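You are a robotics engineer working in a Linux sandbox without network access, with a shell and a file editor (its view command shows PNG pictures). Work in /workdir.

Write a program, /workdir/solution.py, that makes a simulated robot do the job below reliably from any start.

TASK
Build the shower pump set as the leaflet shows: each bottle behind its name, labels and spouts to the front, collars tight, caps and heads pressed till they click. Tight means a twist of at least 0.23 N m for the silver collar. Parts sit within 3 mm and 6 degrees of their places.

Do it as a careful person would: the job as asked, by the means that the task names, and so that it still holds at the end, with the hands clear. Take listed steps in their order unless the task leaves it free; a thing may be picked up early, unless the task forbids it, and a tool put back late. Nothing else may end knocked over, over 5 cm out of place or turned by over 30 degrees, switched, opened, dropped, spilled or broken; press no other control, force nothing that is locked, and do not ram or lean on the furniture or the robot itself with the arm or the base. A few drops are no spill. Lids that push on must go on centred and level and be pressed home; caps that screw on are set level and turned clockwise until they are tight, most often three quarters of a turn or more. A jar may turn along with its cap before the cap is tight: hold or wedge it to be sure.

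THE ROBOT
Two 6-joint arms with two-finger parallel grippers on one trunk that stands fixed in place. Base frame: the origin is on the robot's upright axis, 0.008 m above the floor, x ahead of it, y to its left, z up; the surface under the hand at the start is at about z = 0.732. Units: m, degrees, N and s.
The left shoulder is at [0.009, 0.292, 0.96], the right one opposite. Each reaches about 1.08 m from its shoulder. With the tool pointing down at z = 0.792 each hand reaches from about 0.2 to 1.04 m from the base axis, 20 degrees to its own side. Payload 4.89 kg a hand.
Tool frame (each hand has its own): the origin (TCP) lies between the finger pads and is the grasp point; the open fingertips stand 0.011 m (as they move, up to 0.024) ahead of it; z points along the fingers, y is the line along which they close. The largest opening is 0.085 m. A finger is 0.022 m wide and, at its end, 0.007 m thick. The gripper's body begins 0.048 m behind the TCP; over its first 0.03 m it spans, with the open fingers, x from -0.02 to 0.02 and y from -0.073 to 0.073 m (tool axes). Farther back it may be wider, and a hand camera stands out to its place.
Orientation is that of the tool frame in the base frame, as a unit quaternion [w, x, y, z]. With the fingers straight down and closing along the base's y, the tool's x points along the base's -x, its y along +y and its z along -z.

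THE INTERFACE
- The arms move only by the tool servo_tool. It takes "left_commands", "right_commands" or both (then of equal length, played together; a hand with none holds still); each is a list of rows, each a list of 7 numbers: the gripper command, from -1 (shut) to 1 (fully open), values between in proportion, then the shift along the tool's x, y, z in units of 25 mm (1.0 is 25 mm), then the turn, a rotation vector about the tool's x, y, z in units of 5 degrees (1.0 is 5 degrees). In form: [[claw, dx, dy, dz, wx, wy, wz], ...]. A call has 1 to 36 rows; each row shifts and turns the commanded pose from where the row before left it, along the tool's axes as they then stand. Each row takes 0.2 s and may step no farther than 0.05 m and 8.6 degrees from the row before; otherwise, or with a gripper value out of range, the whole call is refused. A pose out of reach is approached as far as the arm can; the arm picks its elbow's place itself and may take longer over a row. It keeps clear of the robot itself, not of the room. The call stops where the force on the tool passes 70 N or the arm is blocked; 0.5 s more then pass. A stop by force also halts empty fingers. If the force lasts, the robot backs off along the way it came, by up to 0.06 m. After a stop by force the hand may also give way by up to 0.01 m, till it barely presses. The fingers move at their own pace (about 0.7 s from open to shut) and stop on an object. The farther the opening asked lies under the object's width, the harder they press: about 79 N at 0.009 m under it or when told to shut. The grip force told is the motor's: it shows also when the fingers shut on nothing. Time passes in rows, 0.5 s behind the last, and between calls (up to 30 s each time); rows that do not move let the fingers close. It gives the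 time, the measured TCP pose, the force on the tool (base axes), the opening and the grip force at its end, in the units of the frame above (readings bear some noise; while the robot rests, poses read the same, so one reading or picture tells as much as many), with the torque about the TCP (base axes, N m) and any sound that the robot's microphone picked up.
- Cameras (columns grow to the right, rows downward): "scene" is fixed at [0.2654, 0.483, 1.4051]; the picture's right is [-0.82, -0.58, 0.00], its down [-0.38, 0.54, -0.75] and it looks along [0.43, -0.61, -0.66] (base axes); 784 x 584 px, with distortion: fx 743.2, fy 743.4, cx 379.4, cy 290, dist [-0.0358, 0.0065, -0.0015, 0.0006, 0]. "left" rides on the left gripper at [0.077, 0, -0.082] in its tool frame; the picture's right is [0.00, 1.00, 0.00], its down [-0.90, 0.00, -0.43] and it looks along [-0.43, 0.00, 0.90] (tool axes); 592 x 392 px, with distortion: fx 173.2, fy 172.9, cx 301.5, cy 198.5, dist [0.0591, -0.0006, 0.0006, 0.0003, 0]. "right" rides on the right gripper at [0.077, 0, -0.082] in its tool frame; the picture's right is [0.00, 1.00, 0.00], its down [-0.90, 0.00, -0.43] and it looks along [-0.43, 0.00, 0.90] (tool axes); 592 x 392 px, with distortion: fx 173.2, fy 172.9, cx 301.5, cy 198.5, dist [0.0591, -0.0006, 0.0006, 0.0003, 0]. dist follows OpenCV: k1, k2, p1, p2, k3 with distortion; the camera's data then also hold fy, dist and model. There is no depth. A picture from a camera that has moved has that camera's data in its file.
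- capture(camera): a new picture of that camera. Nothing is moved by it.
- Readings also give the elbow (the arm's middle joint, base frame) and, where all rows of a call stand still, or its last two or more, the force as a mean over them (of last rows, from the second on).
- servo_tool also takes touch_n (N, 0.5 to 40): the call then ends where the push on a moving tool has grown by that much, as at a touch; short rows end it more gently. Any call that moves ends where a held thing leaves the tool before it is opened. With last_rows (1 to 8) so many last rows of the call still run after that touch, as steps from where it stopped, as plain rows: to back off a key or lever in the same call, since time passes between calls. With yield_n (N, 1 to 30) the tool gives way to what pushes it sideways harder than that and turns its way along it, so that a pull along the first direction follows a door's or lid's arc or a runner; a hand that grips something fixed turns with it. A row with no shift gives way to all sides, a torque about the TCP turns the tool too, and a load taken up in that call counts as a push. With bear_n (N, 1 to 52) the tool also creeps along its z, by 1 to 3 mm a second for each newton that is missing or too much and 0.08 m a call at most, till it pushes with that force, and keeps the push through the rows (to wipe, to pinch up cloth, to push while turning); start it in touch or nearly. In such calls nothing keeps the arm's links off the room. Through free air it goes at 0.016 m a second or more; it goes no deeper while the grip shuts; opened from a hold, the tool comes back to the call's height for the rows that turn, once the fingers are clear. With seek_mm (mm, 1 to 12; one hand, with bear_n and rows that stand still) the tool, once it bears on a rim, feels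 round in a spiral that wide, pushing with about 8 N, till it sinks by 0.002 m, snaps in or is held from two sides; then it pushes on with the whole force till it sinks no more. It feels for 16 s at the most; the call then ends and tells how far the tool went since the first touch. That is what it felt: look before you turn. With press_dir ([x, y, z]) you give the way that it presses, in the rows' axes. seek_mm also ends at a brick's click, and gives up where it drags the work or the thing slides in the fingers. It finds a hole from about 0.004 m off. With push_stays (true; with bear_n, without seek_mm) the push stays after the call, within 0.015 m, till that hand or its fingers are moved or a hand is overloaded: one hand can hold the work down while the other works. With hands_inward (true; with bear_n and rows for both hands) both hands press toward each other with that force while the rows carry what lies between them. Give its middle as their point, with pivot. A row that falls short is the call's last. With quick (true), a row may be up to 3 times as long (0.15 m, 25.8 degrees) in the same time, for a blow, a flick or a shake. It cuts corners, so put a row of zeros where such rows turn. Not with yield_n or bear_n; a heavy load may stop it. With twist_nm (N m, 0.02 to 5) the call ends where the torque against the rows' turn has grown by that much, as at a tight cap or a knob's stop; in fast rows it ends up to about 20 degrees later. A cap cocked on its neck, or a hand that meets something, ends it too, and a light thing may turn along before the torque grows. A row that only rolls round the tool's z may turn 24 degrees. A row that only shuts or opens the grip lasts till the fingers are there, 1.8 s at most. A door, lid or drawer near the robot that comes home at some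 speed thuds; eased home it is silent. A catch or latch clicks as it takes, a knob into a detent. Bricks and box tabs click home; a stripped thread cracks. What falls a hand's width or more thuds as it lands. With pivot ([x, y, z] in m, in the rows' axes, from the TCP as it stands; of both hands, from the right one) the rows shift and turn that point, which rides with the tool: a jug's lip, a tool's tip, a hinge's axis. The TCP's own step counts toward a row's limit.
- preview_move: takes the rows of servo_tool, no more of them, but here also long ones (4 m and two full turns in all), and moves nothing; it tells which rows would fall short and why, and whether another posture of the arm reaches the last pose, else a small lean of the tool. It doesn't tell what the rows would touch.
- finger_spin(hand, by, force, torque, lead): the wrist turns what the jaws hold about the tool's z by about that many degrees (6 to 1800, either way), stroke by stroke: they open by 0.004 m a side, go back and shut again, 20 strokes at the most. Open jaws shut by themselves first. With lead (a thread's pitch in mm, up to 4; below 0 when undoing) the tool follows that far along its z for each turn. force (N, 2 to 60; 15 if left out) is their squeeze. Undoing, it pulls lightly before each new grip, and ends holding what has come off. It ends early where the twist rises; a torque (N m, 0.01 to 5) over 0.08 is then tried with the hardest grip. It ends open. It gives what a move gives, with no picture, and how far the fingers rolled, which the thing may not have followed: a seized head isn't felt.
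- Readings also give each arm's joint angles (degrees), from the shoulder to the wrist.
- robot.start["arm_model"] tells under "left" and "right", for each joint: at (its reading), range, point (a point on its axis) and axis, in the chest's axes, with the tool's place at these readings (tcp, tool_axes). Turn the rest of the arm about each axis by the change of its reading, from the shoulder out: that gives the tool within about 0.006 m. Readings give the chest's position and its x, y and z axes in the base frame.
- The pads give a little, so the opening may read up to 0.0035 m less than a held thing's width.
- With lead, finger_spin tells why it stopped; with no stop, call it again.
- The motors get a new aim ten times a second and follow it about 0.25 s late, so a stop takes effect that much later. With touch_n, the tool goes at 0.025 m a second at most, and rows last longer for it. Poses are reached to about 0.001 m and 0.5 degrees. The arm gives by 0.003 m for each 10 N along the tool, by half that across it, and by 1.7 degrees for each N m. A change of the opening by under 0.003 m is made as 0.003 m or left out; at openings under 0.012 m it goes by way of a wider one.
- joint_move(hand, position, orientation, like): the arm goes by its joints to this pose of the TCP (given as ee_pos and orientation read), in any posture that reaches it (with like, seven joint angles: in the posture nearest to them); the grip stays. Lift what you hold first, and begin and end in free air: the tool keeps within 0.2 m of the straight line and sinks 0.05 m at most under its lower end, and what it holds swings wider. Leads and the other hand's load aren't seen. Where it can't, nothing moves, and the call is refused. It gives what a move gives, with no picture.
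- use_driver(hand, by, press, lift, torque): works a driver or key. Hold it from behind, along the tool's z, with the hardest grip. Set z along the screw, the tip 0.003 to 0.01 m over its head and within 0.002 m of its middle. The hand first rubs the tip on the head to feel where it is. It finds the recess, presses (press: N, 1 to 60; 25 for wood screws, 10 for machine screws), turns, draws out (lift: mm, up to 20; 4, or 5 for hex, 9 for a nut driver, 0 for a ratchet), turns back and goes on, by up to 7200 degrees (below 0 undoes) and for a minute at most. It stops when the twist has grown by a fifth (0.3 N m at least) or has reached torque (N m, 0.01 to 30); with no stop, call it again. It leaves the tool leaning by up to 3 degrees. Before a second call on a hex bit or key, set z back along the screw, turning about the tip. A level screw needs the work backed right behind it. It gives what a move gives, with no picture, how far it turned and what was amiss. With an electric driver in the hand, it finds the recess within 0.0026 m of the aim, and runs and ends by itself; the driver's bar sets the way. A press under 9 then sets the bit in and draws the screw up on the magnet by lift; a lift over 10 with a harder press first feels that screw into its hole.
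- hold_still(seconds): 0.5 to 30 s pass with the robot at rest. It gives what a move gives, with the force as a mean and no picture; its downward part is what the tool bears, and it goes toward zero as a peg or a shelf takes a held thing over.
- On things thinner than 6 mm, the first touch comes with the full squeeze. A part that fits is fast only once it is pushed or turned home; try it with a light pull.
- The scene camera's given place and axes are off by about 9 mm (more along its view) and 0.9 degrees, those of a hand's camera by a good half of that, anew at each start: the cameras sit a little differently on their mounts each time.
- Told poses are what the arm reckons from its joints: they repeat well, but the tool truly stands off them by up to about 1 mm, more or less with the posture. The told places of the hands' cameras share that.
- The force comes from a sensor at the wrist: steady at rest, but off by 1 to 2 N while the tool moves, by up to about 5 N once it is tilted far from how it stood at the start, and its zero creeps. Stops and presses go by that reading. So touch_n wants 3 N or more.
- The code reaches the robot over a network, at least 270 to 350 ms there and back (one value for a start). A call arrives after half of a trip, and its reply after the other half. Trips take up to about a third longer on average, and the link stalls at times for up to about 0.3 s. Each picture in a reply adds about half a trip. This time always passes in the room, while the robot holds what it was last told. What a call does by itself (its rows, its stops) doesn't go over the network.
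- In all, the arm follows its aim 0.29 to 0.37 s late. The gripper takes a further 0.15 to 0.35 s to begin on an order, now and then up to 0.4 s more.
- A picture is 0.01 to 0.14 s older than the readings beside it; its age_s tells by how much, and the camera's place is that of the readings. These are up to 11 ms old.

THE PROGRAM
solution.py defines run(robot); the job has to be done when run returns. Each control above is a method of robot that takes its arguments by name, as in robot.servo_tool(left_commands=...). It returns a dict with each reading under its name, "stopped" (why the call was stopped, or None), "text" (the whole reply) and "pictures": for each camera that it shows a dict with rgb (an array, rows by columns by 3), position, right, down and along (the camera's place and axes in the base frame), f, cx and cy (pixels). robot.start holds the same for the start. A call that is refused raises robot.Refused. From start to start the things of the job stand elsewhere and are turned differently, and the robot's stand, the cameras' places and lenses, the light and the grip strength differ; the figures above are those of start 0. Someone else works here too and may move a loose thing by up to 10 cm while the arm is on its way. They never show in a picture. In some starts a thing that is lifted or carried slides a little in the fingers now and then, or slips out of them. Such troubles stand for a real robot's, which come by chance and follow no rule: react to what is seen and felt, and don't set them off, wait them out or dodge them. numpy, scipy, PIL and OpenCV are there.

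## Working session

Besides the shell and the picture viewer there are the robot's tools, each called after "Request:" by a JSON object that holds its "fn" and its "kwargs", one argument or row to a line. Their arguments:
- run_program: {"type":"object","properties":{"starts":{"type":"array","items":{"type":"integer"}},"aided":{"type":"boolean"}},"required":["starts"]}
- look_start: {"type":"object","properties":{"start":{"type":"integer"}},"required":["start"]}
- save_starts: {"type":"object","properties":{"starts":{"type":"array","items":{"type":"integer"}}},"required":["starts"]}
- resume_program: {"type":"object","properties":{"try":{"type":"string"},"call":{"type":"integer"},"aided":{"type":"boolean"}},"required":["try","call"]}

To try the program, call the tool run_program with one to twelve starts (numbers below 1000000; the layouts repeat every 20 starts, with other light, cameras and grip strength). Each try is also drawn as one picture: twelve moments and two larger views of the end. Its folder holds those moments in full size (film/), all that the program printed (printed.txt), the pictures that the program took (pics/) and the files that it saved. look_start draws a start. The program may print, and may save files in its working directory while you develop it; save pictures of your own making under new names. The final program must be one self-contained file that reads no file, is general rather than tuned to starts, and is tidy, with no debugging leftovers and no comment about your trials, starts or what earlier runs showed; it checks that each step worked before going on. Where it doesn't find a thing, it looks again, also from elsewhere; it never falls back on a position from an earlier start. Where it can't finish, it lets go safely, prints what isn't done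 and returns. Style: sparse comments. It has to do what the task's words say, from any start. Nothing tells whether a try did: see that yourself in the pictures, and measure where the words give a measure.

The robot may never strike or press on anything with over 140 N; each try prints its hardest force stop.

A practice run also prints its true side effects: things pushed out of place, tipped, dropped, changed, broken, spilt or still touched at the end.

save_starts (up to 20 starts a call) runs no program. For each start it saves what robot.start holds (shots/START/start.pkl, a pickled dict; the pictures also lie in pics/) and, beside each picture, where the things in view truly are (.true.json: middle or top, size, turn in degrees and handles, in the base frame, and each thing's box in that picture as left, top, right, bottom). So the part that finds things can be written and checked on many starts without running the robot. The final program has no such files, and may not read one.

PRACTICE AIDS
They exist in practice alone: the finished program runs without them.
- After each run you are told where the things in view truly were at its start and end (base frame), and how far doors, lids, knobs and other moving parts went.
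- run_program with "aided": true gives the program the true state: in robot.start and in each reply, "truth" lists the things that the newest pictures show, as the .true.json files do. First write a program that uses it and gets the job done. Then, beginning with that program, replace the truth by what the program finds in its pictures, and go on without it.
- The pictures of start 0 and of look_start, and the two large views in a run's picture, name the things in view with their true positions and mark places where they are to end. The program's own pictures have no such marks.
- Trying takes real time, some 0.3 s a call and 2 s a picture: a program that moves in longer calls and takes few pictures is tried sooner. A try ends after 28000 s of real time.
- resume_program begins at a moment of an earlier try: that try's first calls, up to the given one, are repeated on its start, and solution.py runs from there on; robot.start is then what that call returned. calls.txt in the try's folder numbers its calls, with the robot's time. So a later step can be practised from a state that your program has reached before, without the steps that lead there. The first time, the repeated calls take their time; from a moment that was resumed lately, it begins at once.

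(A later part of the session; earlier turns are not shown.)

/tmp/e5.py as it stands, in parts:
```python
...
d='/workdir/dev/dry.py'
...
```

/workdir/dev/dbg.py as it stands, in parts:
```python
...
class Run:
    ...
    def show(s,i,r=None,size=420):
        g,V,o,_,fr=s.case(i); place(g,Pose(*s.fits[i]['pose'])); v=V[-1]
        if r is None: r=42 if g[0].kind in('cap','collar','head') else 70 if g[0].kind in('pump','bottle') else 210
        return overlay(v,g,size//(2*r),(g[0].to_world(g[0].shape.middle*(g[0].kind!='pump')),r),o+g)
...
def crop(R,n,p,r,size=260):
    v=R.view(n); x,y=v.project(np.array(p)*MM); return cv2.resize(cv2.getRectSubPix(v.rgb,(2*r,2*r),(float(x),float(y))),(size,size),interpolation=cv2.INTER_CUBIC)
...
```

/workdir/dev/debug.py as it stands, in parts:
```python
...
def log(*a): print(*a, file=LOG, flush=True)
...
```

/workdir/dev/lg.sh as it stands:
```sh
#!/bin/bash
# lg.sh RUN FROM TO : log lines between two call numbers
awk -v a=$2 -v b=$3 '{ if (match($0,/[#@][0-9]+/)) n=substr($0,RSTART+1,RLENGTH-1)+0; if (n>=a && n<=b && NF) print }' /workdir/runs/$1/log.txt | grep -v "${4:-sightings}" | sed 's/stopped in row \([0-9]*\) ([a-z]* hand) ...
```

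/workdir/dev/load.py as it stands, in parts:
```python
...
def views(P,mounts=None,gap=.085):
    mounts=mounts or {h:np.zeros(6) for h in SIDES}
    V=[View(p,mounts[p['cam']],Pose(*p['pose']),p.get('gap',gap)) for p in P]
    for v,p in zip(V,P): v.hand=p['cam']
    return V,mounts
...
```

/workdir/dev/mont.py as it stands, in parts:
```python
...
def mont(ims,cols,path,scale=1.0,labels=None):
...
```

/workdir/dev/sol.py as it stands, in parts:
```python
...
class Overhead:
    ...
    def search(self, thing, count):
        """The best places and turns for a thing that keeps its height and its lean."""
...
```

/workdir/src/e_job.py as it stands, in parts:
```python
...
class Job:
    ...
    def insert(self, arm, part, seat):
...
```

Request:
{"fn": "run_program", "kwargs": {
  "starts": [124,125,126,127,133,134,135,136,137,138,139,128],
  "aided": true
}}

```text
start 124: the program ran to its end; ended at 1270 s after 475 calls; force stops 0; side effects: none; picture: runs/034_start124/film.png
truly, at the start (base frame, m): pump stand middle [0.746, -0.074, 0.807], turned -89.0 degrees; black drip tray middle [0.545, -0.105, 0.744], turned -33.0 degrees; drip grate middle [0.493, -0.279, 0.748], turned 19.0 degrees; shampoo refill bottle middle [0.813, 0.314, 0.801], turned -70.0 degrees; white pump middle [0.811, -0.271, 0.831], turned -94.0 degrees; conditioner refill bottle middle [0.825, 0.109, 0.801], turned -107.0 degrees; white pump middle [0.807, -0.319, 0.831], turned -94.0 degrees; body wash refill bottle middle [0.806, 0.233, 0.801], turned -114.0 degrees; white pump middle [0.803, -0.366, 0.831], turned -94.0 degrees; bamboo top plate middle [0.543, 0.231, 0.741], turned -92.0 degrees; silver collar middle [0.752, 0.103, 0.744], turned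 -111.0 degrees; black pump head middle [0.694, -0.25, 0.746], turned 111.0 degrees; silver collar middle [0.608, 0.039, 0.744], turned -120.0 degrees; black pump head middle [0.667, -0.299, 0.746], turned -94.0 degrees; silver collar middle [0.655, 0.107, 0.744], turned 82.0 degrees; black pump head middle [0.634, -0.367, 0.746], turned 152.0 degrees
truly, at the end (base frame, m): pump stand middle [0.485, -0.143, 0.807], turned -89.0 degrees; black drip tray middle [0.446, -0.144, 0.759], turned 91.0 degrees; drip grate middle [0.446, -0.146, 0.767], turned -90.0 degrees; shampoo refill bottle middle [0.519, -0.077, 0.816], turned -89.0 degrees; white pump middle [0.52, -0.077, 0.844], turned 150.0 degrees; conditioner refill bottle middle [0.521, -0.143, 0.816], turned -91.0 degrees; white pump middle [0.521, -0.143, 0.844], turned -174.0 degrees; body wash refill bottle middle [0.521, -0.208, 0.816], turned -89.0 degrees; white pump middle [0.52, -0.209, 0.844], turned -180.0 degrees; bamboo top plate middle [0.52, -0.143, 0.862], turned -89.0 degrees; silver collar middle [0.521, -0.208, 0.88], turned -76.0 degrees; black pump head middle [0.502, -0.209, 0.923], turned -90.0 degrees; silver collar middle [0.519, -0.077, 0.88], turned 62.0 degrees; black pump head middle [0.502, -0.143, 0.923], turned -90.0 degrees; silver collar middle [0.521, -0.143, 0.88], turned 114.0 degrees; black pump head middle [0.501, -0.077, 0.924], turned -90.0 degrees
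@56 ('bottle', 0) Trying again: the part slipped out.
@254 ('pump', 2) Trying again: the part slipped out.
@442 ('head', 2) Trying again: the part slipped out.

start 125: the program ran to its end; ended at 1511 s after 578 calls; force stops 0; side effects: none; picture: runs/034_start125/film.png
truly, at the start (base frame, m): pump stand middle [0.743, -0.001, 0.8], turned -85.0 degrees; black drip tray middle [0.537, 0.039, 0.743], turned 35.0 degrees; drip grate middle [0.863, -0.009, 0.746], turned 105.0 degrees; shampoo refill bottle middle [0.825, 0.261, 0.795], turned -82.0 degrees; white pump middle [0.858, -0.218, 0.822], turned -101.0 degrees; conditioner refill bottle middle [0.841, 0.171, 0.795], turned -60.0 degrees; white pump middle [0.849, -0.261, 0.822], turned -101.0 degrees; body wash refill bottle middle [0.74, 0.294, 0.795], turned -100.0 degrees; white pump middle [0.841, -0.304, 0.822], turned -101.0 degrees; bamboo top plate middle [0.511, 0.261, 0.739], turned 74.0 degrees; silver collar middle [0.753, 0.208, 0.742], turned 136.0 degrees; black pump head middle [0.642, -0.187, 0.744], turned -85.0 degrees; silver collar middle [0.671, 0.189, 0.742], turned -114.0 degrees; black pump head middle [0.725, -0.207, 0.744], turned -31.0 degrees; silver collar middle [0.656, 0.317, 0.742], turned -75.0 degrees; black pump head middle [0.743, -0.309, 0.744], turned -65.0 degrees
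truly, at the end (base frame, m): pump stand middle [0.694, 0.006, 0.8], turned -85.0 degrees; black drip tray middle [0.659, 0.003, 0.756], turned 94.0 degrees; drip grate middle [0.657, 0.003, 0.764], turned -86.0 degrees; shampoo refill bottle middle [0.723, 0.068, 0.808], turned -86.0 degrees; white pump middle [0.722, 0.068, 0.834], turned -146.0 degrees; conditioner refill bottle middle [0.727, 0.008, 0.808], turned -85.0 degrees; white pump middle [0.731, -0.052, 0.834], turned -175.0 degrees; body wash refill bottle middle [0.731, -0.052, 0.808], turned -85.0 degrees; white pump middle [0.727, 0.008, 0.834], turned 142.0 degrees; bamboo top plate middle [0.727, 0.008, 0.85], turned 95.0 degrees; silver collar middle [0.723, 0.068, 0.867], turned 47.0 degrees; black pump head middle [0.705, 0.067, 0.906], turned -86.0 degrees; silver collar middle [0.727, 0.008, 0.867], turned 151.0 degrees; black pump head middle [0.71, 0.007, 0.906], turned -86.0 degrees; silver collar middle [0.731, -0.052, 0.867], turned -134.0 degrees; black pump head middle [0.714, -0.053, 0.906], turned -86.0 degrees
@66 ('bottle', 0) Trying again: the part slipped out.
@267 ('cap', 1) Trying again: the part slipped out.
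@326 ('pump', 1) Trying again: the part slipped out.

start 126: the program ran to its end; ended at 1596 s after 588 calls; force stops 1, the hardest at 70 N; side effects: none; picture: runs/034_start126/film.png
truly, at the start (base frame, m): pump stand middle [0.796, -0.121, 0.82], turned 179.0 degrees; black drip tray middle [0.591, -0.103, 0.759], turned 101.0 degrees; drip grate middle [0.59, -0.319, 0.762], turned -63.0 degrees; shampoo refill bottle middle [0.886, 0.315, 0.814], turned -56.0 degrees; white pump middle [0.802, -0.298, 0.843], turned -98.0 degrees; conditioner refill bottle middle [0.906, 0.076, 0.814], turned -111.0 degrees; white pump middle [0.796, -0.345, 0.843], turned -98.0 degrees; body wash refill bottle middle [0.914, 0.19, 0.814], turned -79.0 degrees; white pump middle [0.789, -0.391, 0.843], turned -98.0 degrees; bamboo top plate middle [0.616, 0.222, 0.755], turned -106.0 degrees; silver collar middle [0.817, 0.001, 0.758], turned 155.0 degrees; black pump head middle [0.733, -0.226, 0.76], turned -97.0 degrees; silver collar middle [0.722, 0.186, 0.758], turned -107.0 degrees; black pump head middle [0.708, -0.289, 0.76], turned -94.0 degrees; silver collar middle [0.784, 0.158, 0.758], turned 154.0 degrees; black pump head middle [0.704, -0.345, 0.76], turned -94.0 degrees
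truly, at the end (base frame, m): pump stand middle [0.62, -0.055, 0.82], turned 179.0 degrees; black drip tray middle [0.621, -0.017, 0.773], turned -1.0 degrees; drip grate middle [0.621, -0.017, 0.781], turned -1.0 degrees; shampoo refill bottle middle [0.685, -0.091, 0.829], turned 179.0 degrees; white pump middle [0.684, -0.091, 0.856], turned 89.0 degrees; conditioner refill bottle middle [0.619, -0.089, 0.829], turned 179.0 degrees; white pump middle [0.555, -0.088, 0.856], turned 173.0 degrees; body wash refill bottle middle [0.555, -0.088, 0.829], turned 177.0 degrees; white pump middle [0.619, -0.089, 0.856], turned 92.0 degrees; bamboo top plate middle [0.619, -0.089, 0.873], turned 179.0 degrees; silver collar middle [0.685, -0.091, 0.891], turned 92.0 degrees; black pump head middle [0.814, -0.246, 0.758], turned 30.0 degrees; silver collar middle [0.619, -0.089, 0.891], turned 60.0 degrees; black pump head middle [0.685, -0.073, 0.933], turned 178.0 degrees; silver collar middle [0.555, -0.088, 0.891], turned -24.0 degrees; black pump head middle [0.619, -0.071, 0.933], turned 178.0 degrees
@143 ('cap', 0) Trying again: the part slipped out.
@221 ('pump', 1) Trying again: the part slipped out.
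@277 ('collar', 0) Trying again: the part slipped out.
@487 ('head', 0) Trying again: the part slipped out.
@587 ('head', 2) Trying again: the head cannot be reached.
@587 ('head', 2) Trying again: the head cannot be reached.
@587 ('head', 2) Trying again: the head cannot be reached.
@587 ('head', 2) Stopped: the head cannot be reached.
Not fitted: head 3

start 127: the program ran to its end; ended at 1455 s after 532 calls; force stops 0; side effects: none; picture: runs/034_start127/film.png
truly, at the start (base frame, m): pump stand middle [0.85, -0.064, 0.804], turned -165.0 degrees; black drip tray middle [0.664, -0.062, 0.747], turned -95.0 degrees; drip grate middle [0.551, -0.083, 0.75], turned -59.0 degrees; shampoo refill bottle middle [0.933, 0.248, 0.798], turned -123.0 degrees; white pump middle [0.84, -0.329, 0.825], turned -96.0 degrees; conditioner refill bottle middle [0.812, 0.084, 0.798], turned 138.0 degrees; white pump middle [0.835, -0.372, 0.825], turned -96.0 degrees; body wash refill bottle middle [0.894, 0.127, 0.798], turned 18.0 degrees; white pump middle [0.831, -0.415, 0.825], turned -96.0 degrees; bamboo top plate middle [0.545, 0.16, 0.744], turned 127.0 degrees; silver collar middle [0.722, 0.087, 0.746], turned -90.0 degrees; black pump head middle [0.686, -0.253, 0.748], turned -95.0 degrees; silver collar middle [0.713, 0.155, 0.746], turned -122.0 degrees; black pump head middle [0.687, -0.207, 0.748], turned -76.0 degrees; silver collar middle [0.755, 0.256, 0.746], turned -59.0 degrees; black pump head middle [0.664, -0.31, 0.748], turned -64.0 degrees
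truly, at the end (base frame, m): pump stand middle [0.65, -0.055, 0.804], turned -165.0 degrees; black drip tray middle [0.642, -0.022, 0.76], turned -166.0 degrees; drip grate middle [0.642, -0.022, 0.768], turned -165.0 degrees; shampoo refill bottle middle [0.716, -0.071, 0.812], turned -166.0 degrees; white pump middle [0.601, -0.102, 0.837], turned -89.0 degrees; conditioner refill bottle middle [0.659, -0.086, 0.812], turned -165.0 degrees; white pump middle [0.716, -0.071, 0.837], turned 104.0 degrees; body wash refill bottle middle [0.6, -0.102, 0.812], turned -165.0 degrees; white pump middle [0.659, -0.086, 0.837], turned 103.0 degrees; bamboo top plate middle [0.658, -0.086, 0.853], turned -165.0 degrees; silver collar middle [0.716, -0.071, 0.869], turned -122.0 degrees; black pump head middle [0.596, -0.085, 0.908], turned -165.0 degrees; silver collar middle [0.659, -0.086, 0.869], turned 177.0 degrees; black pump head middle [0.654, -0.07, 0.908], turned -165.0 degrees; silver collar middle [0.6, -0.102, 0.869], turned -121.0 degrees; black pump head middle [0.712, -0.055, 0.908], turned -165.0 degrees
@198 ('pump', 0) Trying again: the part slipped out.
@354 ('collar', 1) Trying again: the part slipped out.
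@498 ('head', 2) Trying again: the part slipped out.

start 133: the program ran to its end; ended at 2837 s after 964 calls; force stops 0; side effects: none; picture: runs/034_start133/film.png
truly, at the start (base frame, m): pump stand middle [0.746, -0.137, 0.8], turned -84.0 degrees; black drip tray middle [0.909, -0.163, 0.745], turned 90.0 degrees; drip grate middle [0.568, -0.389, 0.748], turned -169.0 degrees; shampoo refill bottle middle [0.864, 0.2, 0.795], turned -109.0 degrees; white pump middle [0.886, -0.34, 0.822], turned -103.0 degrees; conditioner refill bottle middle [0.773, 0.058, 0.795], turned -86.0 degrees; white pump middle [0.877, -0.381, 0.822], turned -103.0 degrees; body wash refill bottle middle [0.885, 0.004, 0.795], turned -78.0 degrees; white pump middle [0.867, -0.422, 0.822], turned -103.0 degrees; bamboo top plate middle [0.521, -0.04, 0.742], turned 72.0 degrees; silver collar middle [0.709, 0.046, 0.744], turned 30.0 degrees; black pump head middle [0.687, -0.301, 0.746], turned -125.0 degrees; silver collar middle [0.622, 0.051, 0.744], turned -81.0 degrees; black pump head middle [0.717, -0.368, 0.746], turned 94.0 degrees; silver collar middle [0.589, 0.115, 0.744], turned -62.0 degrees; black pump head middle [0.765, -0.314, 0.746], turned -82.0 degrees
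truly, at the end (base frame, m): pump stand middle [0.456, 0.217, 0.8], turned -98.0 degrees; black drip tray middle [0.423, 0.222, 0.758], turned -98.0 degrees; drip grate middle [0.422, 0.223, 0.765], turned 82.0 degrees; shampoo refill bottle middle [0.496, 0.271, 0.808], turned -98.0 degrees; white pump middle [0.489, 0.213, 0.833], turned -69.0 degrees; conditioner refill bottle middle [0.489, 0.213, 0.808], turned -98.0 degrees; white pump middle [0.496, 0.271, 0.833], turned -160.0 degrees; body wash refill bottle middle [0.48, 0.156, 0.808], turned -98.0 degrees; white pump middle [0.481, 0.155, 0.833], turned 75.0 degrees; bamboo top plate middle [0.488, 0.213, 0.849], turned 82.0 degrees; silver collar middle [0.48, 0.156, 0.865], turned -10.0 degrees; black pump head middle [0.472, 0.215, 0.902], turned -99.0 degrees; silver collar middle [0.489, 0.213, 0.865], turned -116.0 degrees; black pump head middle [0.48, 0.273, 0.902], turned -98.0 degrees; silver collar middle [0.496, 0.271, 0.865], turned -130.0 degrees; black pump head middle [0.464, 0.158, 0.902], turned -99.0 degrees
@59 ('bottle', 0) Trying again: the part slipped out.
@243 ('pump', 1) Trying again: the part slipped out.
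@283 ('pump', 2) Trying again: the hand met something on its way to the pump.
@302 ('pump', 2) Trying again: the hand met something on its way to the pump.
@358 ('pump', 2) Trying again: the hand met something on its way to the pump.
@411 ('pump', 2) Trying again: the pump was not gripped.
@609 ('collar', 2) Trying again: the part slipped out.
@680 ('head', 0) Trying again: the part slipped out.
@700 ('head', 0) Trying again: the part slipped out.
@745 ('head', 0) Trying again: stopped in row 3 (right hand): the held thing left the tool; the commanded pose is now the measured one.
@819 ('head', 1) Trying again: the part slipped out.

start 134: the program ran to its end; ended at 2666 s after 957 calls; force stops 0; side effects: none; picture: runs/034_start134/film.png
truly, at the start (base frame, m): pump stand middle [0.872, -0.098, 0.81], turned 63.0 degrees; black drip tray middle [0.603, -0.185, 0.755], turned 86.0 degrees; drip grate middle [0.6, -0.387, 0.758], turned 77.0 degrees; shampoo refill bottle middle [0.968, 0.242, 0.805], turned 109.0 degrees; white pump middle [0.844, -0.326, 0.831], turned -78.0 degrees; conditioner refill bottle middle [0.844, 0.088, 0.805], turned -85.0 degrees; white pump middle [0.852, -0.367, 0.831], turned -78.0 degrees; body wash refill bottle middle [0.842, 0.201, 0.805], turned -137.0 degrees; white pump middle [0.861, -0.409, 0.831], turned -78.0 degrees; bamboo top plate middle [0.658, 0.035, 0.752], turned -77.0 degrees; silver collar middle [0.781, 0.084, 0.755], turned -83.0 degrees; black pump head middle [0.686, -0.123, 0.756], turned -118.0 degrees; silver collar middle [0.714, 0.186, 0.755], turned -102.0 degrees; black pump head middle [0.682, -0.243, 0.756], turned -69.0 degrees; silver collar middle [0.773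, 0.232, 0.755], turned -119.0 degrees; black pump head middle [0.712, -0.331, 0.756], turned -61.0 degrees
truly, at the end (base frame, m): pump stand middle [0.53, -0.235, 0.81], turned 64.0 degrees; black drip tray middle [0.56, -0.251, 0.768], turned -116.0 degrees; drip grate middle [0.56, -0.251, 0.775], turned -116.0 degrees; shampoo refill bottle middle [0.476, -0.272, 0.818], turned 64.0 degrees; white pump middle [0.476, -0.273, 0.843], turned -35.0 degrees; conditioner refill bottle middle [0.502, -0.221, 0.818], turned 63.0 degrees; white pump middle [0.502, -0.221, 0.843], turned -44.0 degrees; body wash refill bottle middle [0.527, -0.169, 0.818], turned 62.0 degrees; white pump middle [0.527, -0.169, 0.843], turned 89.0 degrees; bamboo top plate middle [0.501, -0.221, 0.859], turned 64.0 degrees; silver collar middle [0.476, -0.272, 0.875], turned 60.0 degrees; black pump head middle [0.491, -0.28, 0.913], turned 63.0 degrees; silver collar middle [0.502, -0.221, 0.874], turned 122.0 degrees; black pump head middle [0.533, -0.278, 0.781], turned 3.0 degrees; silver collar middle [0.527, -0.169, 0.875], turned 103.0 degrees; black pump head middle [0.517, -0.229, 0.912], turned 63.0 degrees
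@62 ('bottle', 0) Trying again: the part slipped out.
@246 ('plate', 0) Trying again: the plate does not go into its seat.
@320 ('cap', 0) Trying again: the part slipped out.
@492 ('pump', 2) Trying again: the part slipped out.
@678 ('head', 0) Trying again: the part slipped out.
@809 ('head', 2) Trying again: the head was not gripped.
@852 ('head', 2) Trying again: the hand met something on its way to the head.
Trying again: the head was not found.
Trying again: the head was not found.
Trying again: the head was not found.
Stopped: the head was not found.
Not fitted: head 3

start 135: the program ran to its end; ended at 1747 s after 629 calls; force stops 0; side effects: none; picture: runs/034_start135/film.png
truly, at the start (base frame, m): pump stand middle [0.795, -0.164, 0.81], turned 79.0 degrees; black drip tray middle [0.549, -0.075, 0.748], turned 163.0 degrees; drip grate middle [0.499, -0.246, 0.752], turned 35.0 degrees; shampoo refill bottle middle [0.828, 0.204, 0.804], turned 77.0 degrees; white pump middle [0.783, -0.356, 0.834], turned -92.0 degrees; conditioner refill bottle middle [0.846, 0.022, 0.804], turned -121.0 degrees; white pump middle [0.782, -0.403, 0.834], turned -92.0 degrees; body wash refill bottle middle [0.825, 0.106, 0.804], turned -66.0 degrees; white pump middle [0.78, -0.45, 0.834], turned -92.0 degrees; bamboo top plate middle [0.461, 0.122, 0.745], turned -139.0 degrees; silver collar middle [0.724, 0.042, 0.748], turned 175.0 degrees; black pump head middle [0.636, -0.2, 0.75], turned -44.0 degrees; silver collar middle [0.622, 0.044, 0.748], turned -98.0 degrees; black pump head middle [0.685, -0.342, 0.75], turned -74.0 degrees; silver collar middle [0.624, 0.112, 0.748], turned -95.0 degrees; black pump head middle [0.533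, -0.426, 0.75], turned -61.0 degrees
truly, at the end (base frame, m): pump stand middle [0.516, -0.163, 0.81], turned 78.0 degrees; black drip tray middle [0.552, -0.17, 0.763], turned -102.0 degrees; drip grate middle [0.551, -0.168, 0.771], turned 78.0 degrees; shampoo refill bottle middle [0.468, -0.22, 0.819], turned 79.0 degrees; white pump middle [0.789, -0.354, 0.871], turned 13.0 degrees; conditioner refill bottle middle [0.482, -0.156, 0.819], turned 79.0 degrees; white pump middle [0.469, -0.219, 0.846], turned -131.0 degrees; body wash refill bottle middle [0.494, -0.093, 0.819], turned 80.0 degrees; white pump middle [0.482, -0.156, 0.846], turned -11.0 degrees; bamboo top plate middle [0.481, -0.156, 0.864], turned 78.0 degrees; silver collar middle [0.724, 0.042, 0.748], turned 175.0 degrees; black pump head middle [0.636, -0.2, 0.75], turned -44.0 degrees; silver collar middle [0.622, 0.044, 0.748], turned -98.0 degrees; black pump head middle [0.685, -0.342, 0.75], turned -74.0 degrees; silver collar middle [0.624, 0.112, 0.748], turned -95.0 degrees; black pump head middle [0.533, -0.426, 0.75], turned -61.0 degrees
@79 ('bottle', 0) Trying again: the part slipped out.
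@315 ('pump', 0) Trying again: the part slipped out.
Trying again: the pump was not found.
Trying again: the pump was not found.
@520 ('pump', 2) Trying again: the pump has moved.
@549 ('pump', 2) Trying again: the pump was not found.
Trying again: the pump was not found.
Trying again: the pump was not found.
Stopped: the pump was not found.
Not fitted: pump 3, collar 1, collar 2, collar 3, head 1, head 2, head 3

start 136: the program ran to its end; ended at 1296 s after 448 calls; force stops 0; side effects: ps pump3 on the floor; picture: runs/034_start136/film.png
truly, at the start (base frame, m): pump stand middle [0.771, -0.193, 0.811], turned -78.0 degrees; black drip tray middle [0.517, -0.101, 0.75], turned 35.0 degrees; drip grate middle [0.429, -0.434, 0.754], turned 108.0 degrees; shampoo refill bottle middle [0.806, 0.156, 0.805], turned -87.0 degrees; white pump middle [0.813, -0.402, 0.834], turned -100.0 degrees; conditioner refill bottle middle [0.848, -0.009, 0.805], turned -71.0 degrees; white pump middle [0.805, -0.447, 0.834], turned -100.0 degrees; body wash refill bottle middle [0.82, 0.067, 0.805], turned 174.0 degrees; white pump middle [0.797, -0.493, 0.834], turned -100.0 degrees; bamboo top plate middle [0.553, 0.118, 0.747], turned -66.0 degrees; silver collar middle [0.761, 0.002, 0.75], turned -85.0 degrees; black pump head middle [0.595, -0.219, 0.752], turned -86.0 degrees; silver collar middle [0.677, 0.004, 0.75], turned -60.0 degrees; black pump head middle [0.519, -0.308, 0.752], turned -86.0 degrees; silver collar middle [0.701, 0.099, 0.75], turned -79.0 degrees; black pump head middle [0.664, -0.387, 0.752], turned 145.0 degrees
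truly, at the end (base frame, m): pump stand middle [0.44, -0.024, 0.811], turned -78.0 degrees; black drip tray middle [0.404, -0.032, 0.765], turned 102.0 degrees; drip grate middle [0.405, -0.032, 0.772], turned -78.0 degrees; shampoo refill bottle middle [0.46, 0.045, 0.819], turned -78.0 degrees; white pump middle [0.46, 0.045, 0.846], turned 162.0 degrees; conditioner refill bottle middle [0.474, -0.017, 0.819], turned -78.0 degrees; white pump middle [0.474, -0.017, 0.846], turned 42.0 degrees; body wash refill bottle middle [0.487, -0.079, 0.819], turned -78.0 degrees; white pump middle [-0.193, 0.208, 0.011], turned -3.0 degrees; bamboo top plate middle [0.474, -0.017, 0.863], turned -78.0 degrees; silver collar middle [0.761, 0.002, 0.75], turned -85.0 degrees; black pump head middle [0.595, -0.219, 0.752], turned -86.0 degrees; silver collar middle [0.677, 0.004, 0.75], turned -60.0 degrees; black pump head middle [0.519, -0.308, 0.752], turned -86.0 degrees; silver collar middle [0.701, 0.099, 0.75], turned -79.0 degrees; black pump head middle [0.664, -0.387, 0.752], turned 145.0 degrees
@24 ('tray', 0) Trying again: the tray has moved.
@67 ('bottle', 0) Trying again: the part slipped out.
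@251 ('pump', 2) Trying again: the part slipped out.
@291 ('pump', 2) Trying again: the pump was not gripped.
Trying again: the pump was not found.
@357 ('pump', 2) Trying again: the pump was not gripped.
@406 ('pump', 2) Trying again: the pump was not gripped.
@447 ('pump', 2) Stopped: the pump was not gripped.
Not fitted: pump 3, collar 1, collar 2, collar 3, head 1, head 2, head 3

start 137: the program ran to its end; ended at 1644 s after 526 calls; force stops 0; side effects: none; picture: runs/034_start137/film.png
truly, at the start (base frame, m): pump stand middle [0.724, -0.068, 0.811], turned -100.0 degrees; black drip tray middle [0.452, -0.178, 0.755], turned -105.0 degrees; drip grate middle [0.584, -0.12, 0.758], turned -87.0 degrees; shampoo refill bottle middle [0.74, 0.327, 0.806], turned 110.0 degrees; white pump middle [0.758, -0.261, 0.833], turned -96.0 degrees; conditioner refill bottle middle [0.789, 0.131, 0.806], turned -118.0 degrees; white pump middle [0.753, -0.304, 0.833], turned -96.0 degrees; body wash refill bottle middle [0.71, 0.182, 0.806], turned -84.0 degrees; white pump middle [0.749, -0.347, 0.833], turned -96.0 degrees; bamboo top plate middle [0.483, 0.113, 0.751], turned -110.0 degrees; silver collar middle [0.592, 0.024, 0.754], turned -86.0 degrees; black pump head middle [0.647, -0.24, 0.756], turned -87.0 degrees; silver collar middle [0.582, 0.184, 0.754], turned -81.0 degrees; black pump head middle [0.589, -0.313, 0.756], turned -107.0 degrees; silver collar middle [0.662, 0.239, 0.754], turned -84.0 degrees; black pump head middle [0.66, -0.376, 0.756], turned 131.0 degrees
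truly, at the end (base frame, m): pump stand middle [0.697, -0.022, 0.811], turned -115.0 degrees; black drip tray middle [0.666, -0.006, 0.768], turned -115.0 degrees; drip grate middle [0.665, -0.005, 0.775], turned 65.0 degrees; shampoo refill bottle middle [0.752, 0.019, 0.819], turned -115.0 degrees; white pump middle [0.66, 0.203, 0.755], turned -91.0 degrees; conditioner refill bottle middle [0.727, -0.035, 0.819], turned -116.0 degrees; white pump middle [0.752, 0.019, 0.844], turned 157.0 degrees; body wash refill bottle middle [0.702, -0.089, 0.819], turned -116.0 degrees; white pump middle [0.726, -0.035, 0.844], turned 155.0 degrees; bamboo top plate middle [0.726, -0.035, 0.86], turned -115.0 degrees; silver collar middle [0.592, 0.024, 0.754], turned -86.0 degrees; black pump head middle [0.647, -0.24, 0.756], turned -87.0 degrees; silver collar middle [0.579, 0.186, 0.754], turned -83.0 degrees; black pump head middle [0.589, -0.313, 0.756], turned -107.0 degrees; silver collar middle [0.662, 0.239, 0.754], turned -84.0 degrees; black pump head middle [0.66, -0.376, 0.756], turned 131.0 degrees
@42 ('grate', 0) Trying again: the grate has moved.
@64 ('bottle', 0) Trying again: the part slipped out.
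@235 ('pump', 0) Trying again: the part slipped out.
@294 ('pump', 2) Trying again: the pump was not gripped.
@351 ('pump', 2) Trying again: the pump was not gripped.
@404 ('pump', 2) Trying again: the pump was not gripped.
@466 ('pump', 2) Trying again: the hand met something on its way to the pump.
@524 ('pump', 2) Stopped: the pump was not gripped.
Not fitted: pump 3, collar 1, collar 2, collar 3, head 1, head 2, head 3

start 138: the program ran to its end; ended at 1725 s after 635 calls; force stops 0; side effects: none; picture: runs/034_start138/film.png
truly, at the start (base frame, m): pump stand middle [0.69, -0.117, 0.809], turned -117.0 degrees; black drip tray middle [0.423, -0.203, 0.751], turned 92.0 degrees; drip grate middle [0.442, -0.449, 0.755], turned -53.0 degrees; shampoo refill bottle middle [0.806, 0.203, 0.804], turned 16.0 degrees; white pump middle [0.753, -0.319, 0.831], turned -99.0 degrees; conditioner refill bottle middle [0.721, 0.073, 0.804], turned -99.0 degrees; white pump middle [0.746, -0.363, 0.831], turned -99.0 degrees; body wash refill bottle middle [0.717, 0.179, 0.804], turned -85.0 degrees; white pump middle [0.738, -0.407, 0.831], turned -99.0 degrees; bamboo top plate middle [0.415, 0.034, 0.748], turned -54.0 degrees; silver collar middle [0.548, 0.009, 0.751], turned -80.0 degrees; black pump head middle [0.506, -0.171, 0.753], turned -99.0 degrees; silver collar middle [0.616, 0.072, 0.751], turned -45.0 degrees; black pump head middle [0.548, -0.294, 0.753], turned -114.0 degrees; silver collar middle [0.574, 0.206, 0.751], turned -101.0 degrees; black pump head middle [0.586, -0.417, 0.753], turned -50.0 degrees
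truly, at the end (base frame, m): pump stand middle [0.668, -0.117, 0.809], turned -107.0 degrees; black drip tray middle [0.635, -0.108, 0.767], turned 73.0 degrees; drip grate middle [0.636, -0.109, 0.775], turned 72.0 degrees; shampoo refill bottle middle [0.72, -0.068, 0.818], turned -107.0 degrees; white pump middle [0.719, -0.068, 0.843], turned 135.0 degrees; conditioner refill bottle middle [0.701, -0.127, 0.818], turned -107.0 degrees; white pump middle [0.701, -0.127, 0.843], turned 136.0 degrees; body wash refill bottle middle [0.682, -0.185, 0.818], turned -108.0 degrees; white pump middle [0.682, -0.185, 0.843], turned 156.0 degrees; bamboo top plate middle [0.7, -0.128, 0.86], turned 73.0 degrees; silver collar middle [0.701, -0.127, 0.877], turned -131.0 degrees; black pump head middle [0.703, -0.063, 0.916], turned -108.0 degrees; silver collar middle [0.72, -0.068, 0.877], turned -97.0 degrees; black pump head middle [0.684, -0.122, 0.916], turned -107.0 degrees; silver collar middle [0.682, -0.185, 0.877], turned -156.0 degrees; black pump head middle [0.666, -0.18, 0.916], turned -107.0 degrees
@67 ('bottle', 0) Trying again: the part slipped out.
@252 ('cap', 1) Trying again: the part slipped out.
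@388 ('pump', 2) Trying again: the part slipped out.
@510 ('collar', 2) Trying again: the collar has moved.
@561 ('head', 0) Trying again: the part slipped out.

start 139: the program ran to its end; ended at 1863 s after 675 calls; force stops 0; side effects: none; picture: runs/034_start139/film.png
truly, at the start (base frame, m): pump stand middle [0.696, 0.022, 0.796], turned -179.0 degrees; black drip tray middle [0.562, 0.155, 0.741], turned 178.0 degrees; drip grate middle [0.55, -0.152, 0.745], turned 177.0 degrees; shampoo refill bottle middle [0.89, 0.282, 0.791], turned -9.0 degrees; white pump middle [0.791, -0.198, 0.817], turned -107.0 degrees; conditioner refill bottle middle [0.802, 0.149, 0.791], turned -109.0 degrees; white pump middle [0.779, -0.238, 0.817], turned -107.0 degrees; body wash refill bottle middle [0.885, 0.193, 0.791], turned -15.0 degrees; white pump middle [0.766, -0.278, 0.817], turned -107.0 degrees; bamboo top plate middle [0.506, 0.324, 0.738], turned 57.0 degrees; silver collar middle [0.699, 0.145, 0.741], turned -103.0 degrees; black pump head middle [0.594, -0.207, 0.743], turned -104.0 degrees; silver collar middle [0.619, 0.219, 0.741], turned -89.0 degrees; black pump head middle [0.61, -0.252, 0.743], turned -92.0 degrees; silver collar middle [0.711, 0.199, 0.741], turned -105.0 degrees; black pump head middle [0.619, -0.36, 0.743], turned -93.0 degrees
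truly, at the end (base frame, m): pump stand middle [0.696, 0.021, 0.796], turned -179.0 degrees; black drip tray middle [0.696, 0.054, 0.754], turned -179.0 degrees; drip grate middle [0.696, 0.054, 0.761], turned -179.0 degrees; shampoo refill bottle middle [0.754, -0.008, 0.804], turned -179.0 degrees; white pump middle [0.754, -0.008, 0.828], turned 105.0 degrees; conditioner refill bottle middle [0.697, -0.01, 0.804], turned -179.0 degrees; white pump middle [0.639, -0.012, 0.828], turned -127.0 degrees; body wash refill bottle middle [0.639, -0.011, 0.804], turned 180.0 degrees; white pump middle [0.697, -0.011, 0.828], turned 90.0 degrees; bamboo top plate middle [0.696, -0.01, 0.844], turned 1.0 degrees; silver collar middle [0.639, -0.011, 0.859], turned -12.0 degrees; black pump head middle [0.639, 0.004, 0.897], turned -179.0 degrees; silver collar middle [0.754, -0.008, 0.86], turned -84.0 degrees; black pump head middle [0.697, 0.006, 0.897], turned -179.0 degrees; silver collar middle [0.697, -0.01, 0.859], turned 48.0 degrees; black pump head middle [0.753, 0.008, 0.897], turned -180.0 degrees
@132 ('cap', 0) Trying again: the part slipped out.
@215 ('pump', 1) Trying again: the part slipped out.
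@296 ('collar', 0) Trying again: the part slipped out.
@603 ('head', 0) Trying again: the part slipped out.

start 128: the program ran to its end; ended at 2150 s after 753 calls; force stops 0; side effects: none; picture: runs/034_start128/film.png
truly, at the start (base frame, m): pump stand middle [0.74, -0.079, 0.795], turned -97.0 degrees; black drip tray middle [0.55, -0.096, 0.739], turned 18.0 degrees; drip grate middle [0.42, -0.229, 0.742], turned 2.0 degrees; shampoo refill bottle middle [0.799, 0.263, 0.79], turned -80.0 degrees; white pump middle [0.747, -0.274, 0.817], turned -96.0 degrees; conditioner refill bottle middle [0.747, 0.084, 0.79], turned -6.0 degrees; white pump middle [0.742, -0.317, 0.817], turned -96.0 degrees; body wash refill bottle middle [0.83, 0.186, 0.79], turned 166.0 degrees; white pump middle [0.738, -0.36, 0.817], turned -96.0 degrees; bamboo top plate middle [0.604, 0.149, 0.735], turned -102.0 degrees; silver collar middle [0.681, 0.089, 0.738], turned -84.0 degrees; black pump head middle [0.573, -0.195, 0.74], turned -124.0 degrees; silver collar middle [0.769, 0.186, 0.738], turned -27.0 degrees; black pump head middle [0.65, -0.245, 0.74], turned -57.0 degrees; silver collar middle [0.694, 0.218, 0.738], turned 57.0 degrees; black pump head middle [0.63, -0.378, 0.74], turned -176.0 degrees
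truly, at the end (base frame, m): pump stand middle [0.439, 0.006, 0.795], turned -96.0 degrees; black drip tray middle [0.405, 0.008, 0.754], turned 84.0 degrees; drip grate middle [0.406, 0.009, 0.762], turned -95.0 degrees; shampoo refill bottle middle [0.478, 0.062, 0.803], turned -97.0 degrees; white pump middle [0.478, 0.061, 0.828], turned 141.0 degrees; conditioner refill bottle middle [0.471, 0.003, 0.803], turned -96.0 degrees; white pump middle [0.471, 0.003, 0.828], turned 175.0 degrees; body wash refill bottle middle [0.466, -0.057, 0.803], turned -98.0 degrees; white pump middle [0.466, -0.057, 0.828], turned 170.0 degrees; bamboo top plate middle [0.472, 0.003, 0.845], turned -96.0 degrees; silver collar middle [0.478, 0.062, 0.861], turned 72.0 degrees; black pump head middle [0.461, 0.063, 0.899], turned -96.0 degrees; silver collar middle [0.471, 0.003, 0.861], turned 125.0 degrees; black pump head middle [0.454, 0.004, 0.899], turned -96.0 degrees; silver collar middle [0.466, -0.057, 0.861], turned -164.0 degrees; black pump head middle [0.363, 0.036, 0.738], turned -84.0 degrees
@63 ('bottle', 0) Trying again: the part slipped out.
@186 ('cap', 0) Trying again: the part slipped out.
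@396 ('collar', 1) Trying again: the part slipped out.
@698 ('head', 1) Trying again: the part slipped out.
@736 ('head', 2) Trying again: a pose was out of reach.
@743 ('head', 2) Trying again: a pose was out of reach.
@747 ('head', 2) Trying again: a pose was out of reach.
@751 ('head', 2) Stopped: a pose was out of reach.
Not fitted: head 3
```

```bash
cd /workdir && cp -r src /tmp/src_034; cat > dev/trail.py <<'E'
# trail.py RUN kind FROM : drops, finds, troubles and true moves in order
from dbg import *
import re
r,kind,a=sys.argv[1],sys.argv[2],int(sys.argv[3]); b=int(sys.argv[4]) if len(sys.argv)>4 else 10**6
R=Run(r); ev=[]; seen=[]
for v in R.d['views']:
    for u in R.d['truth'][v['n']] or []:
        if u['name'].endswith(kind) and 'centre' in u:
            c=np.array(u['centre'])*1e3
            if all(np.linalg.norm(c-s)>3 for s in seen):
                seen.append(c); ev.append((v['n'],f"TRUE {c.round()} yaw {u.get('yaw')} tilt {u.get('tilt')}"))
n=0
for l in open(f'runs/{r}/log.txt'):
    m=re.search(r'[#@](\d+)',l); n=int(m[1]) if m else n
    if re.search(r'DROP|LOCATE|TROUBLE|^ pick|^ set_down|passed its|TEXT',l): ev.append((n+.5,re.sub(r' views.*','',l.strip())[:135]))
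for n,l in sorted(ev,key=lambda e:e[0]):
    if a<=n<=b: print(int(n),re.sub(r'\s+',' ',l))
E
export OMP_NUM_THREADS=1; for x in "135 pump 315 600" "136 pump 251 360" "137 pump 235 410" "133 pump 243 415"; do echo "-- $x"; python dev/trail.py 034_start$x | head -24; done
```

```text
-- 135 pump 315 600
315 DROP pump 736.4 -336.0 1004.7 rel -120.8 -240.4 253.0
315 TROUBLE ('pump', 0) the part slipped out
318 TRUE [ 790. -353. 871.] yaw 3.0 tilt 46
327 LOCATE pump 0.30 at [ 554. -276. 773.] best 0.27 None
333 LOCATE pump 0.28 at [ 823. -409. 881.] best 0.27 None
365 LOCATE pump 0.36 at [ 830. -413. 881.] best 0.27 None
371 LOCATE pump 0.31 at [ 553. -276. 773.] best 0.27 None
377 LOCATE pump 0.28 at [ 823. -409. 881.] best 0.27 None
383 LOCATE pump 0.28 at [ 793. -409. 881.] best 0.27 None
415 LOCATE pump 0.32 at [ 554. -276. 773.] best 0.27 tilt 86 at [ 555. -236. 789.]
421 LOCATE pump 0.28 at [ 823. -409. 881.] best 0.27 tilt 86 at [ 555. -236. 789.]
441 pick @441 left pump 555.3 -236.5 788.7 y-15 t86 [2.7 18.1 -22.5 y-58 t66]
447 pick @447 right pump 781.6 -403.7 870.2 y88 t0 [0.0 0.0 33.4 y-15 t180]
457 TRUE [ 467. -220. 981.] yaw -131.0 tilt 0
460 TRUE [ 469. -221. 886.] yaw -132.0 tilt 1
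465 TRUE [ 469. -219. 846.] yaw -131.0 tilt 0
465 pick @465 right pump 780.1 -450.4 870.2 y88 t0 [0.0 0.0 33.4 y180 t180]
474 TRUE [ 480. -156. 981.] yaw -11.0 tilt 1
477 TRUE [ 481. -157. 887.] yaw -12.0 tilt 0
483 TRUE [ 482. -156. 846.] yaw -11.0 tilt 0
483 pick @483 left pump 602.9 -111.0 788.7 y167 t86 [-0.0 16.1 32.1 y-90 t129]
499 LOCATE pump 0.28 at [ 788. -220. 881.] best 0.29 tilt 100 at [ 924. -368. 783.]
517 TROUBLE ('pump', 2) the pump has moved
520 pick @520 right pump 924.2 -368.4 782.7 y165 t100 [0.0 21.9 -70.1 y-90 t50]
-- 136 pump 251 360
251 DROP pump 487.9 -76.6 1011.1 rel 60.6 36.0 264.8
251 TROUBLE ('pump', 2) the part slipped out
253 TRUE [-180. 221. 30.] yaw 1.0 tilt 109
262 LOCATE pump 0.30 at [ 438. -119. 775.] best 0.29 tilt 100 at [ 408. -125. 775.]
282 pick @282 right pump 407.9 -124.6 775.3 y13 t100 [-0.0 18.4 30.9 y90 t135]
285 TRUE [-183. 220. 29.] yaw 3.0 tilt 109
291 TROUBLE ('pump', 2) the pump was not gripped
325 TRUE [-186. 220. 28.] yaw 2.0 tilt 108
328 LOCATE pump 0.27 at [ 467. -146. 791.] best 0.25 tilt 100 at [ 408. -157. 764.]
348 pick @348 right pump 408.1 -157.2 764.1 y11 t100 [0.0 18.4 30.9 y90 t135]
357 TROUBLE ('pump', 2) the pump was not gripped
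359 TRUE [-189. 219. 27.] yaw 2.0 tilt 107
-- 137 pump 235 410
235 DROP pump 752.3 15.6 1002.0 rel -57.1 37.0 267.4
235 TROUBLE ('pump', 0) the part slipped out
238 TRUE [657. 199. 755.] yaw -109.0 tilt 85
247 LOCATE pump 0.43 at [625. 186. 757.] best 0.47 tilt 86 at [625. 187. 757.]
248 pick @248 right pump 753.8 -303.7 866.4 y84 t0 [-2.7 -0.7 34.2 y-165 t170]
258 TRUE [751. 21. 969.] yaw 157.0 tilt 0
261 TRUE [750. 19. 882.] yaw 157.0 tilt 1
268 TRUE [752. 19. 844.] yaw 157.0 tilt 0
268 pick @268 right pump 749.0 -346.6 866.4 y84 t0 [0.0 0.0 32.6 y180 t180]
276 TRUE [726. -33. 968.] yaw 155.0 tilt 1
279 TRUE [726. -36. 882.] yaw 155.0 tilt 1
285 TRUE [726. -35. 844.] yaw 155.0 tilt 0
285 pick @285 left pump 624.8 186.7 757.2 y-67 t86 [0.0 16.1 -13.1 y90 t94]
294 TROUBLE ('pump', 2) the pump was not gripped
305 LOCATE pump 0.41 at [625. 189. 757.] best 0.41 tilt 86 at [625. 189. 757.]
311 LOCATE pump 0.35 at [885. 64. 792.] best 0.41 tilt 86 at [625. 189. 757.]
317 LOCATE pump 0.34 at [678. 62. 786.] best 0.41 tilt 86 at [625. 189. 757.]
343 LOCATE pump 0.28 at [600. 178. 757.] best 0.42 tilt 85 at [625. 188. 757.]
344 pick @344 left pump 625.1 188.5 757.2 y-68 t85 [0.0 16.1 -13.1 y-90 t95]
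351 TROUBLE ('pump', 2) the pump was not gripped
362 LOCATE pump 0.35 at [895. 61. 792.] best 0.23 tilt 100 at [908. -17. 876.]
368 LOCATE pump 0.34 at [626. 189. 757.] best 0.36 tilt 86 at [625. 189. 757.]
394 LOCATE pump 0.29 at [597. 193. 757.] best 0.37 tilt 86 at [625. 189. 757.]
395 pick @395 right pump 625.3 188.8 757.2 y-68 t86 [-0.0 16.1 -13.1 y-90 t94]
-- 133 pump 243 415
243 DROP pump 556.8 95.0 978.2 rel 114.6 124.3 256.2
243 TROUBLE ('pump', 1) the part slipped out
246 TRUE [557. 103. 745.] yaw 27.0 tilt 85
255 LOCATE pump 0.50 at [542. 133. 747.] best 0.53 tilt 86 at [542. 133. 747.]
256 pick @256 right pump 885.8 -339.9 854.4 y77 t0 [1.4 2.4 34.0 y60 t170]
266 TRUE [486. 211. 958.] yaw -68.0 tilt 0
269 TRUE [486. 213. 871.] yaw -68.0 tilt 1
276 TRUE [487. 213. 833.] yaw -68.0 tilt 0
276 pick @276 left pump 541.5 132.8 747.3 y-152 t86 [-2.7 19.2 -20.8 y58 t66]
283 TROUBLE ('pump', 2) the hand met something on its way to the pump
294 LOCATE pump 0.45 at [542. 133. 747.] best 0.47 tilt 86 at [542. 133. 747.]
295 pick @295 right pump 541.9 132.8 747.3 y-152 t86 [-2.7 19.2 -20.8 y-122 t66]
302 TROUBLE ('pump', 2) the hand met something on its way to the pump
314 LOCATE pump 0.39 at [541. 133. 747.] best 0.42 tilt 85 at [541. 133. 747.]
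320 LOCATE pump 0.35 at [403. 148. 781.] best 0.42 tilt 85 at [541. 133. 747.]
326 LOCATE pump 0.33 at [414. 244. 781.] best 0.42 tilt 85 at [541. 133. 747.]
332 LOCATE pump 0.32 at [530. 154. 757.] best 0.42 tilt 85 at [541. 133. 747.]
352 pick @352 right pump 541.5 132.5 747.3 y-152 t85 [-2.7 19.2 -20.8 y58 t66]
358 TROUBLE ('pump', 2) the hand met something on its way to the pump
370 LOCATE pump 0.35 at [403. 148. 781.] best 0.27 tilt 100 at [396. 137. 757.]
376 LOCATE pump 0.34 at [541. 132. 747.] best 0.36 tilt 85 at [541. 132. 747.]
382 LOCATE pump 0.33 at [529. 154. 757.] best 0.36 tilt 86 at [541. 132. 747.]
402 pick @402 left pump 540.9 132.5 747.3 y-152 t86 [0.0 19.2 -21.3 y-90 t64]
411 TROUBLE ('pump', 2) the pump was not gripped
```

```bash
cd /workdir && bash dev/lg.sh 034_start137 288 294 | cut -c1-120;  bash dev/lg.sh 034_start137 349 350 | cut -c1-120; bash dev/lg.sh 034_start133 281 282 | cut -c1-120; bash dev/lg.sh 034_start133 407 410 | cut -c1-120; cat > /tmp/v.py <<'E'
import sys; sys.path.insert(0,'dev')
from dbg import *
ims=[];L=[]
for r,a,b in (('137',286,294),('133',277,283),('133',403,411)):
    R=Run('034_start'+r)
    I={f['n'][0]:i for i,f in enumerate(R.fits) if f['who']=='track' and f['group'][0][0]=='pump' and a<f['n'][0]<b}
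    for i in list(I.values())[-2 if r=='137' else -1:]: ims.append(R.show(i,95,380)); L.append(f"{r} {R.fits[i]['n']}")
R=Run('034_start135')
for n in (317,319,321): ims.append(crop(R,n,(790,-353,871),95,380)); L.append(f'135 {n}')
mont(ims,4,'/workdir/pics/m.png',labels=L)
E
OMP_NUM_THREADS=1 python /tmp/v.py 2>&1| tail -1 | cut -c1-200; grep -n "capture" runs/034_start135/calls.txt | awk '$0~/^31[5-9]|^32[0-4]/'
```

```text
#288 t759 l travel n12 g21 -> 637.7 193.1 917.2 y-157.2 F 0.5 -0.4 -0.7 T -0.01 gap 21.2/0  
fit247 @289 track pump 0.71 d 0.9 -0.6 -0.0 r 0.0 -0.0 -0.4
#290 t764 l go n16 g21 -> 636.7 193.4 811.7 y-158.0 F 1.2 -0.9 -0.2 T 0.01 gap 21.2/0  
#291 t767 l feel n8 g21 -> 637.7 192.6 772.9 y-158.0 F 0.5 -0.6 -0.5 T 0.0 gap 21.2/0  
fit248 @292 track pump 0.66 d -0.2 0.3 0.0 r -0.0 0.0 0.2
#293 t769 l grip n1 g4 -> 637.7 192.7 772.8 y-158.0 F 0.7 -0.7 -0.2 T 0.01 gap 15.6/86  
#294 t771 l grip n1 g21 -> 637.7 192.6 772.9 y-158.0 F 0.4 -0.6 -0.4 T 0.0 gap 21.6/0  
TROUBLE ('pump', 2) the pump was not gripped
locate @294 pump 624.1 186.7 757.2 y-68 t86
fit250 @349 track pump 0.70 d -0.0 -0.3 0.0 r 0.0 -0.0 -0.1
#350 t973 l grip n1 g4 -> 638.0 193.6 771.9 y22.8 F 0.4 0.0 -0.3 T 0.0 gap 15.2/80  
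#281 t735 l go n16 g21 -> 554.0 114.7 802.9 y-44.6 F 1.0 -0.4 0.7 T 0.0 gap 21.1/0  
#282 t738 l feel n8 g21 -> 554.4 114.9 770.1 y-44.1 F 0.5 -0.3 0.8 T -0.03 gap 21.1/0 STOP8 touch
#407 t1226 l go n16 g21 -> 550.8 112.3 802.9 y118.6 F 1.0 0.2 1.5 T 0.07 gap 21.1/0  
#408 t1228 l feel n8 g21 -> 550.8 113.1 764.3 y118.2 F 0.8 -0.1 1.3 T 0.03 gap 21.1/0  
fit223 @409 track pump 0.59 d -1.6 0.0 0.0 r -0.0 -0.0 -0.1
fit224 @409 track pump 0.59 d -1.6 0.0 0.0 r 0.0 -0.0 -0.1
#410 t1231 l grip n1 g4 -> 550.8 113.1 764.2 y118.2 F 0.7 -0.1 1.4 T 0.03 gap 15.2/46  
StopIteration
318:318 757.4 s capture
320:320 762.3 s capture
322:322 767.2 s capture
324:324 785.1 s capture
```

```bash
cd /workdir && sed -i 's/(317,319,321)/(318,320)/; s/R.show(i,95,380)/R.show(i,100,600)/; s/95,380/75,600/; s/mont(ims,4/mont(ims,3/' /tmp/v.py && OMP_NUM_THREADS=1 python /tmp/v.py 2>&1| tail -1 | cut -c1-200
```

```text
(no output)
```

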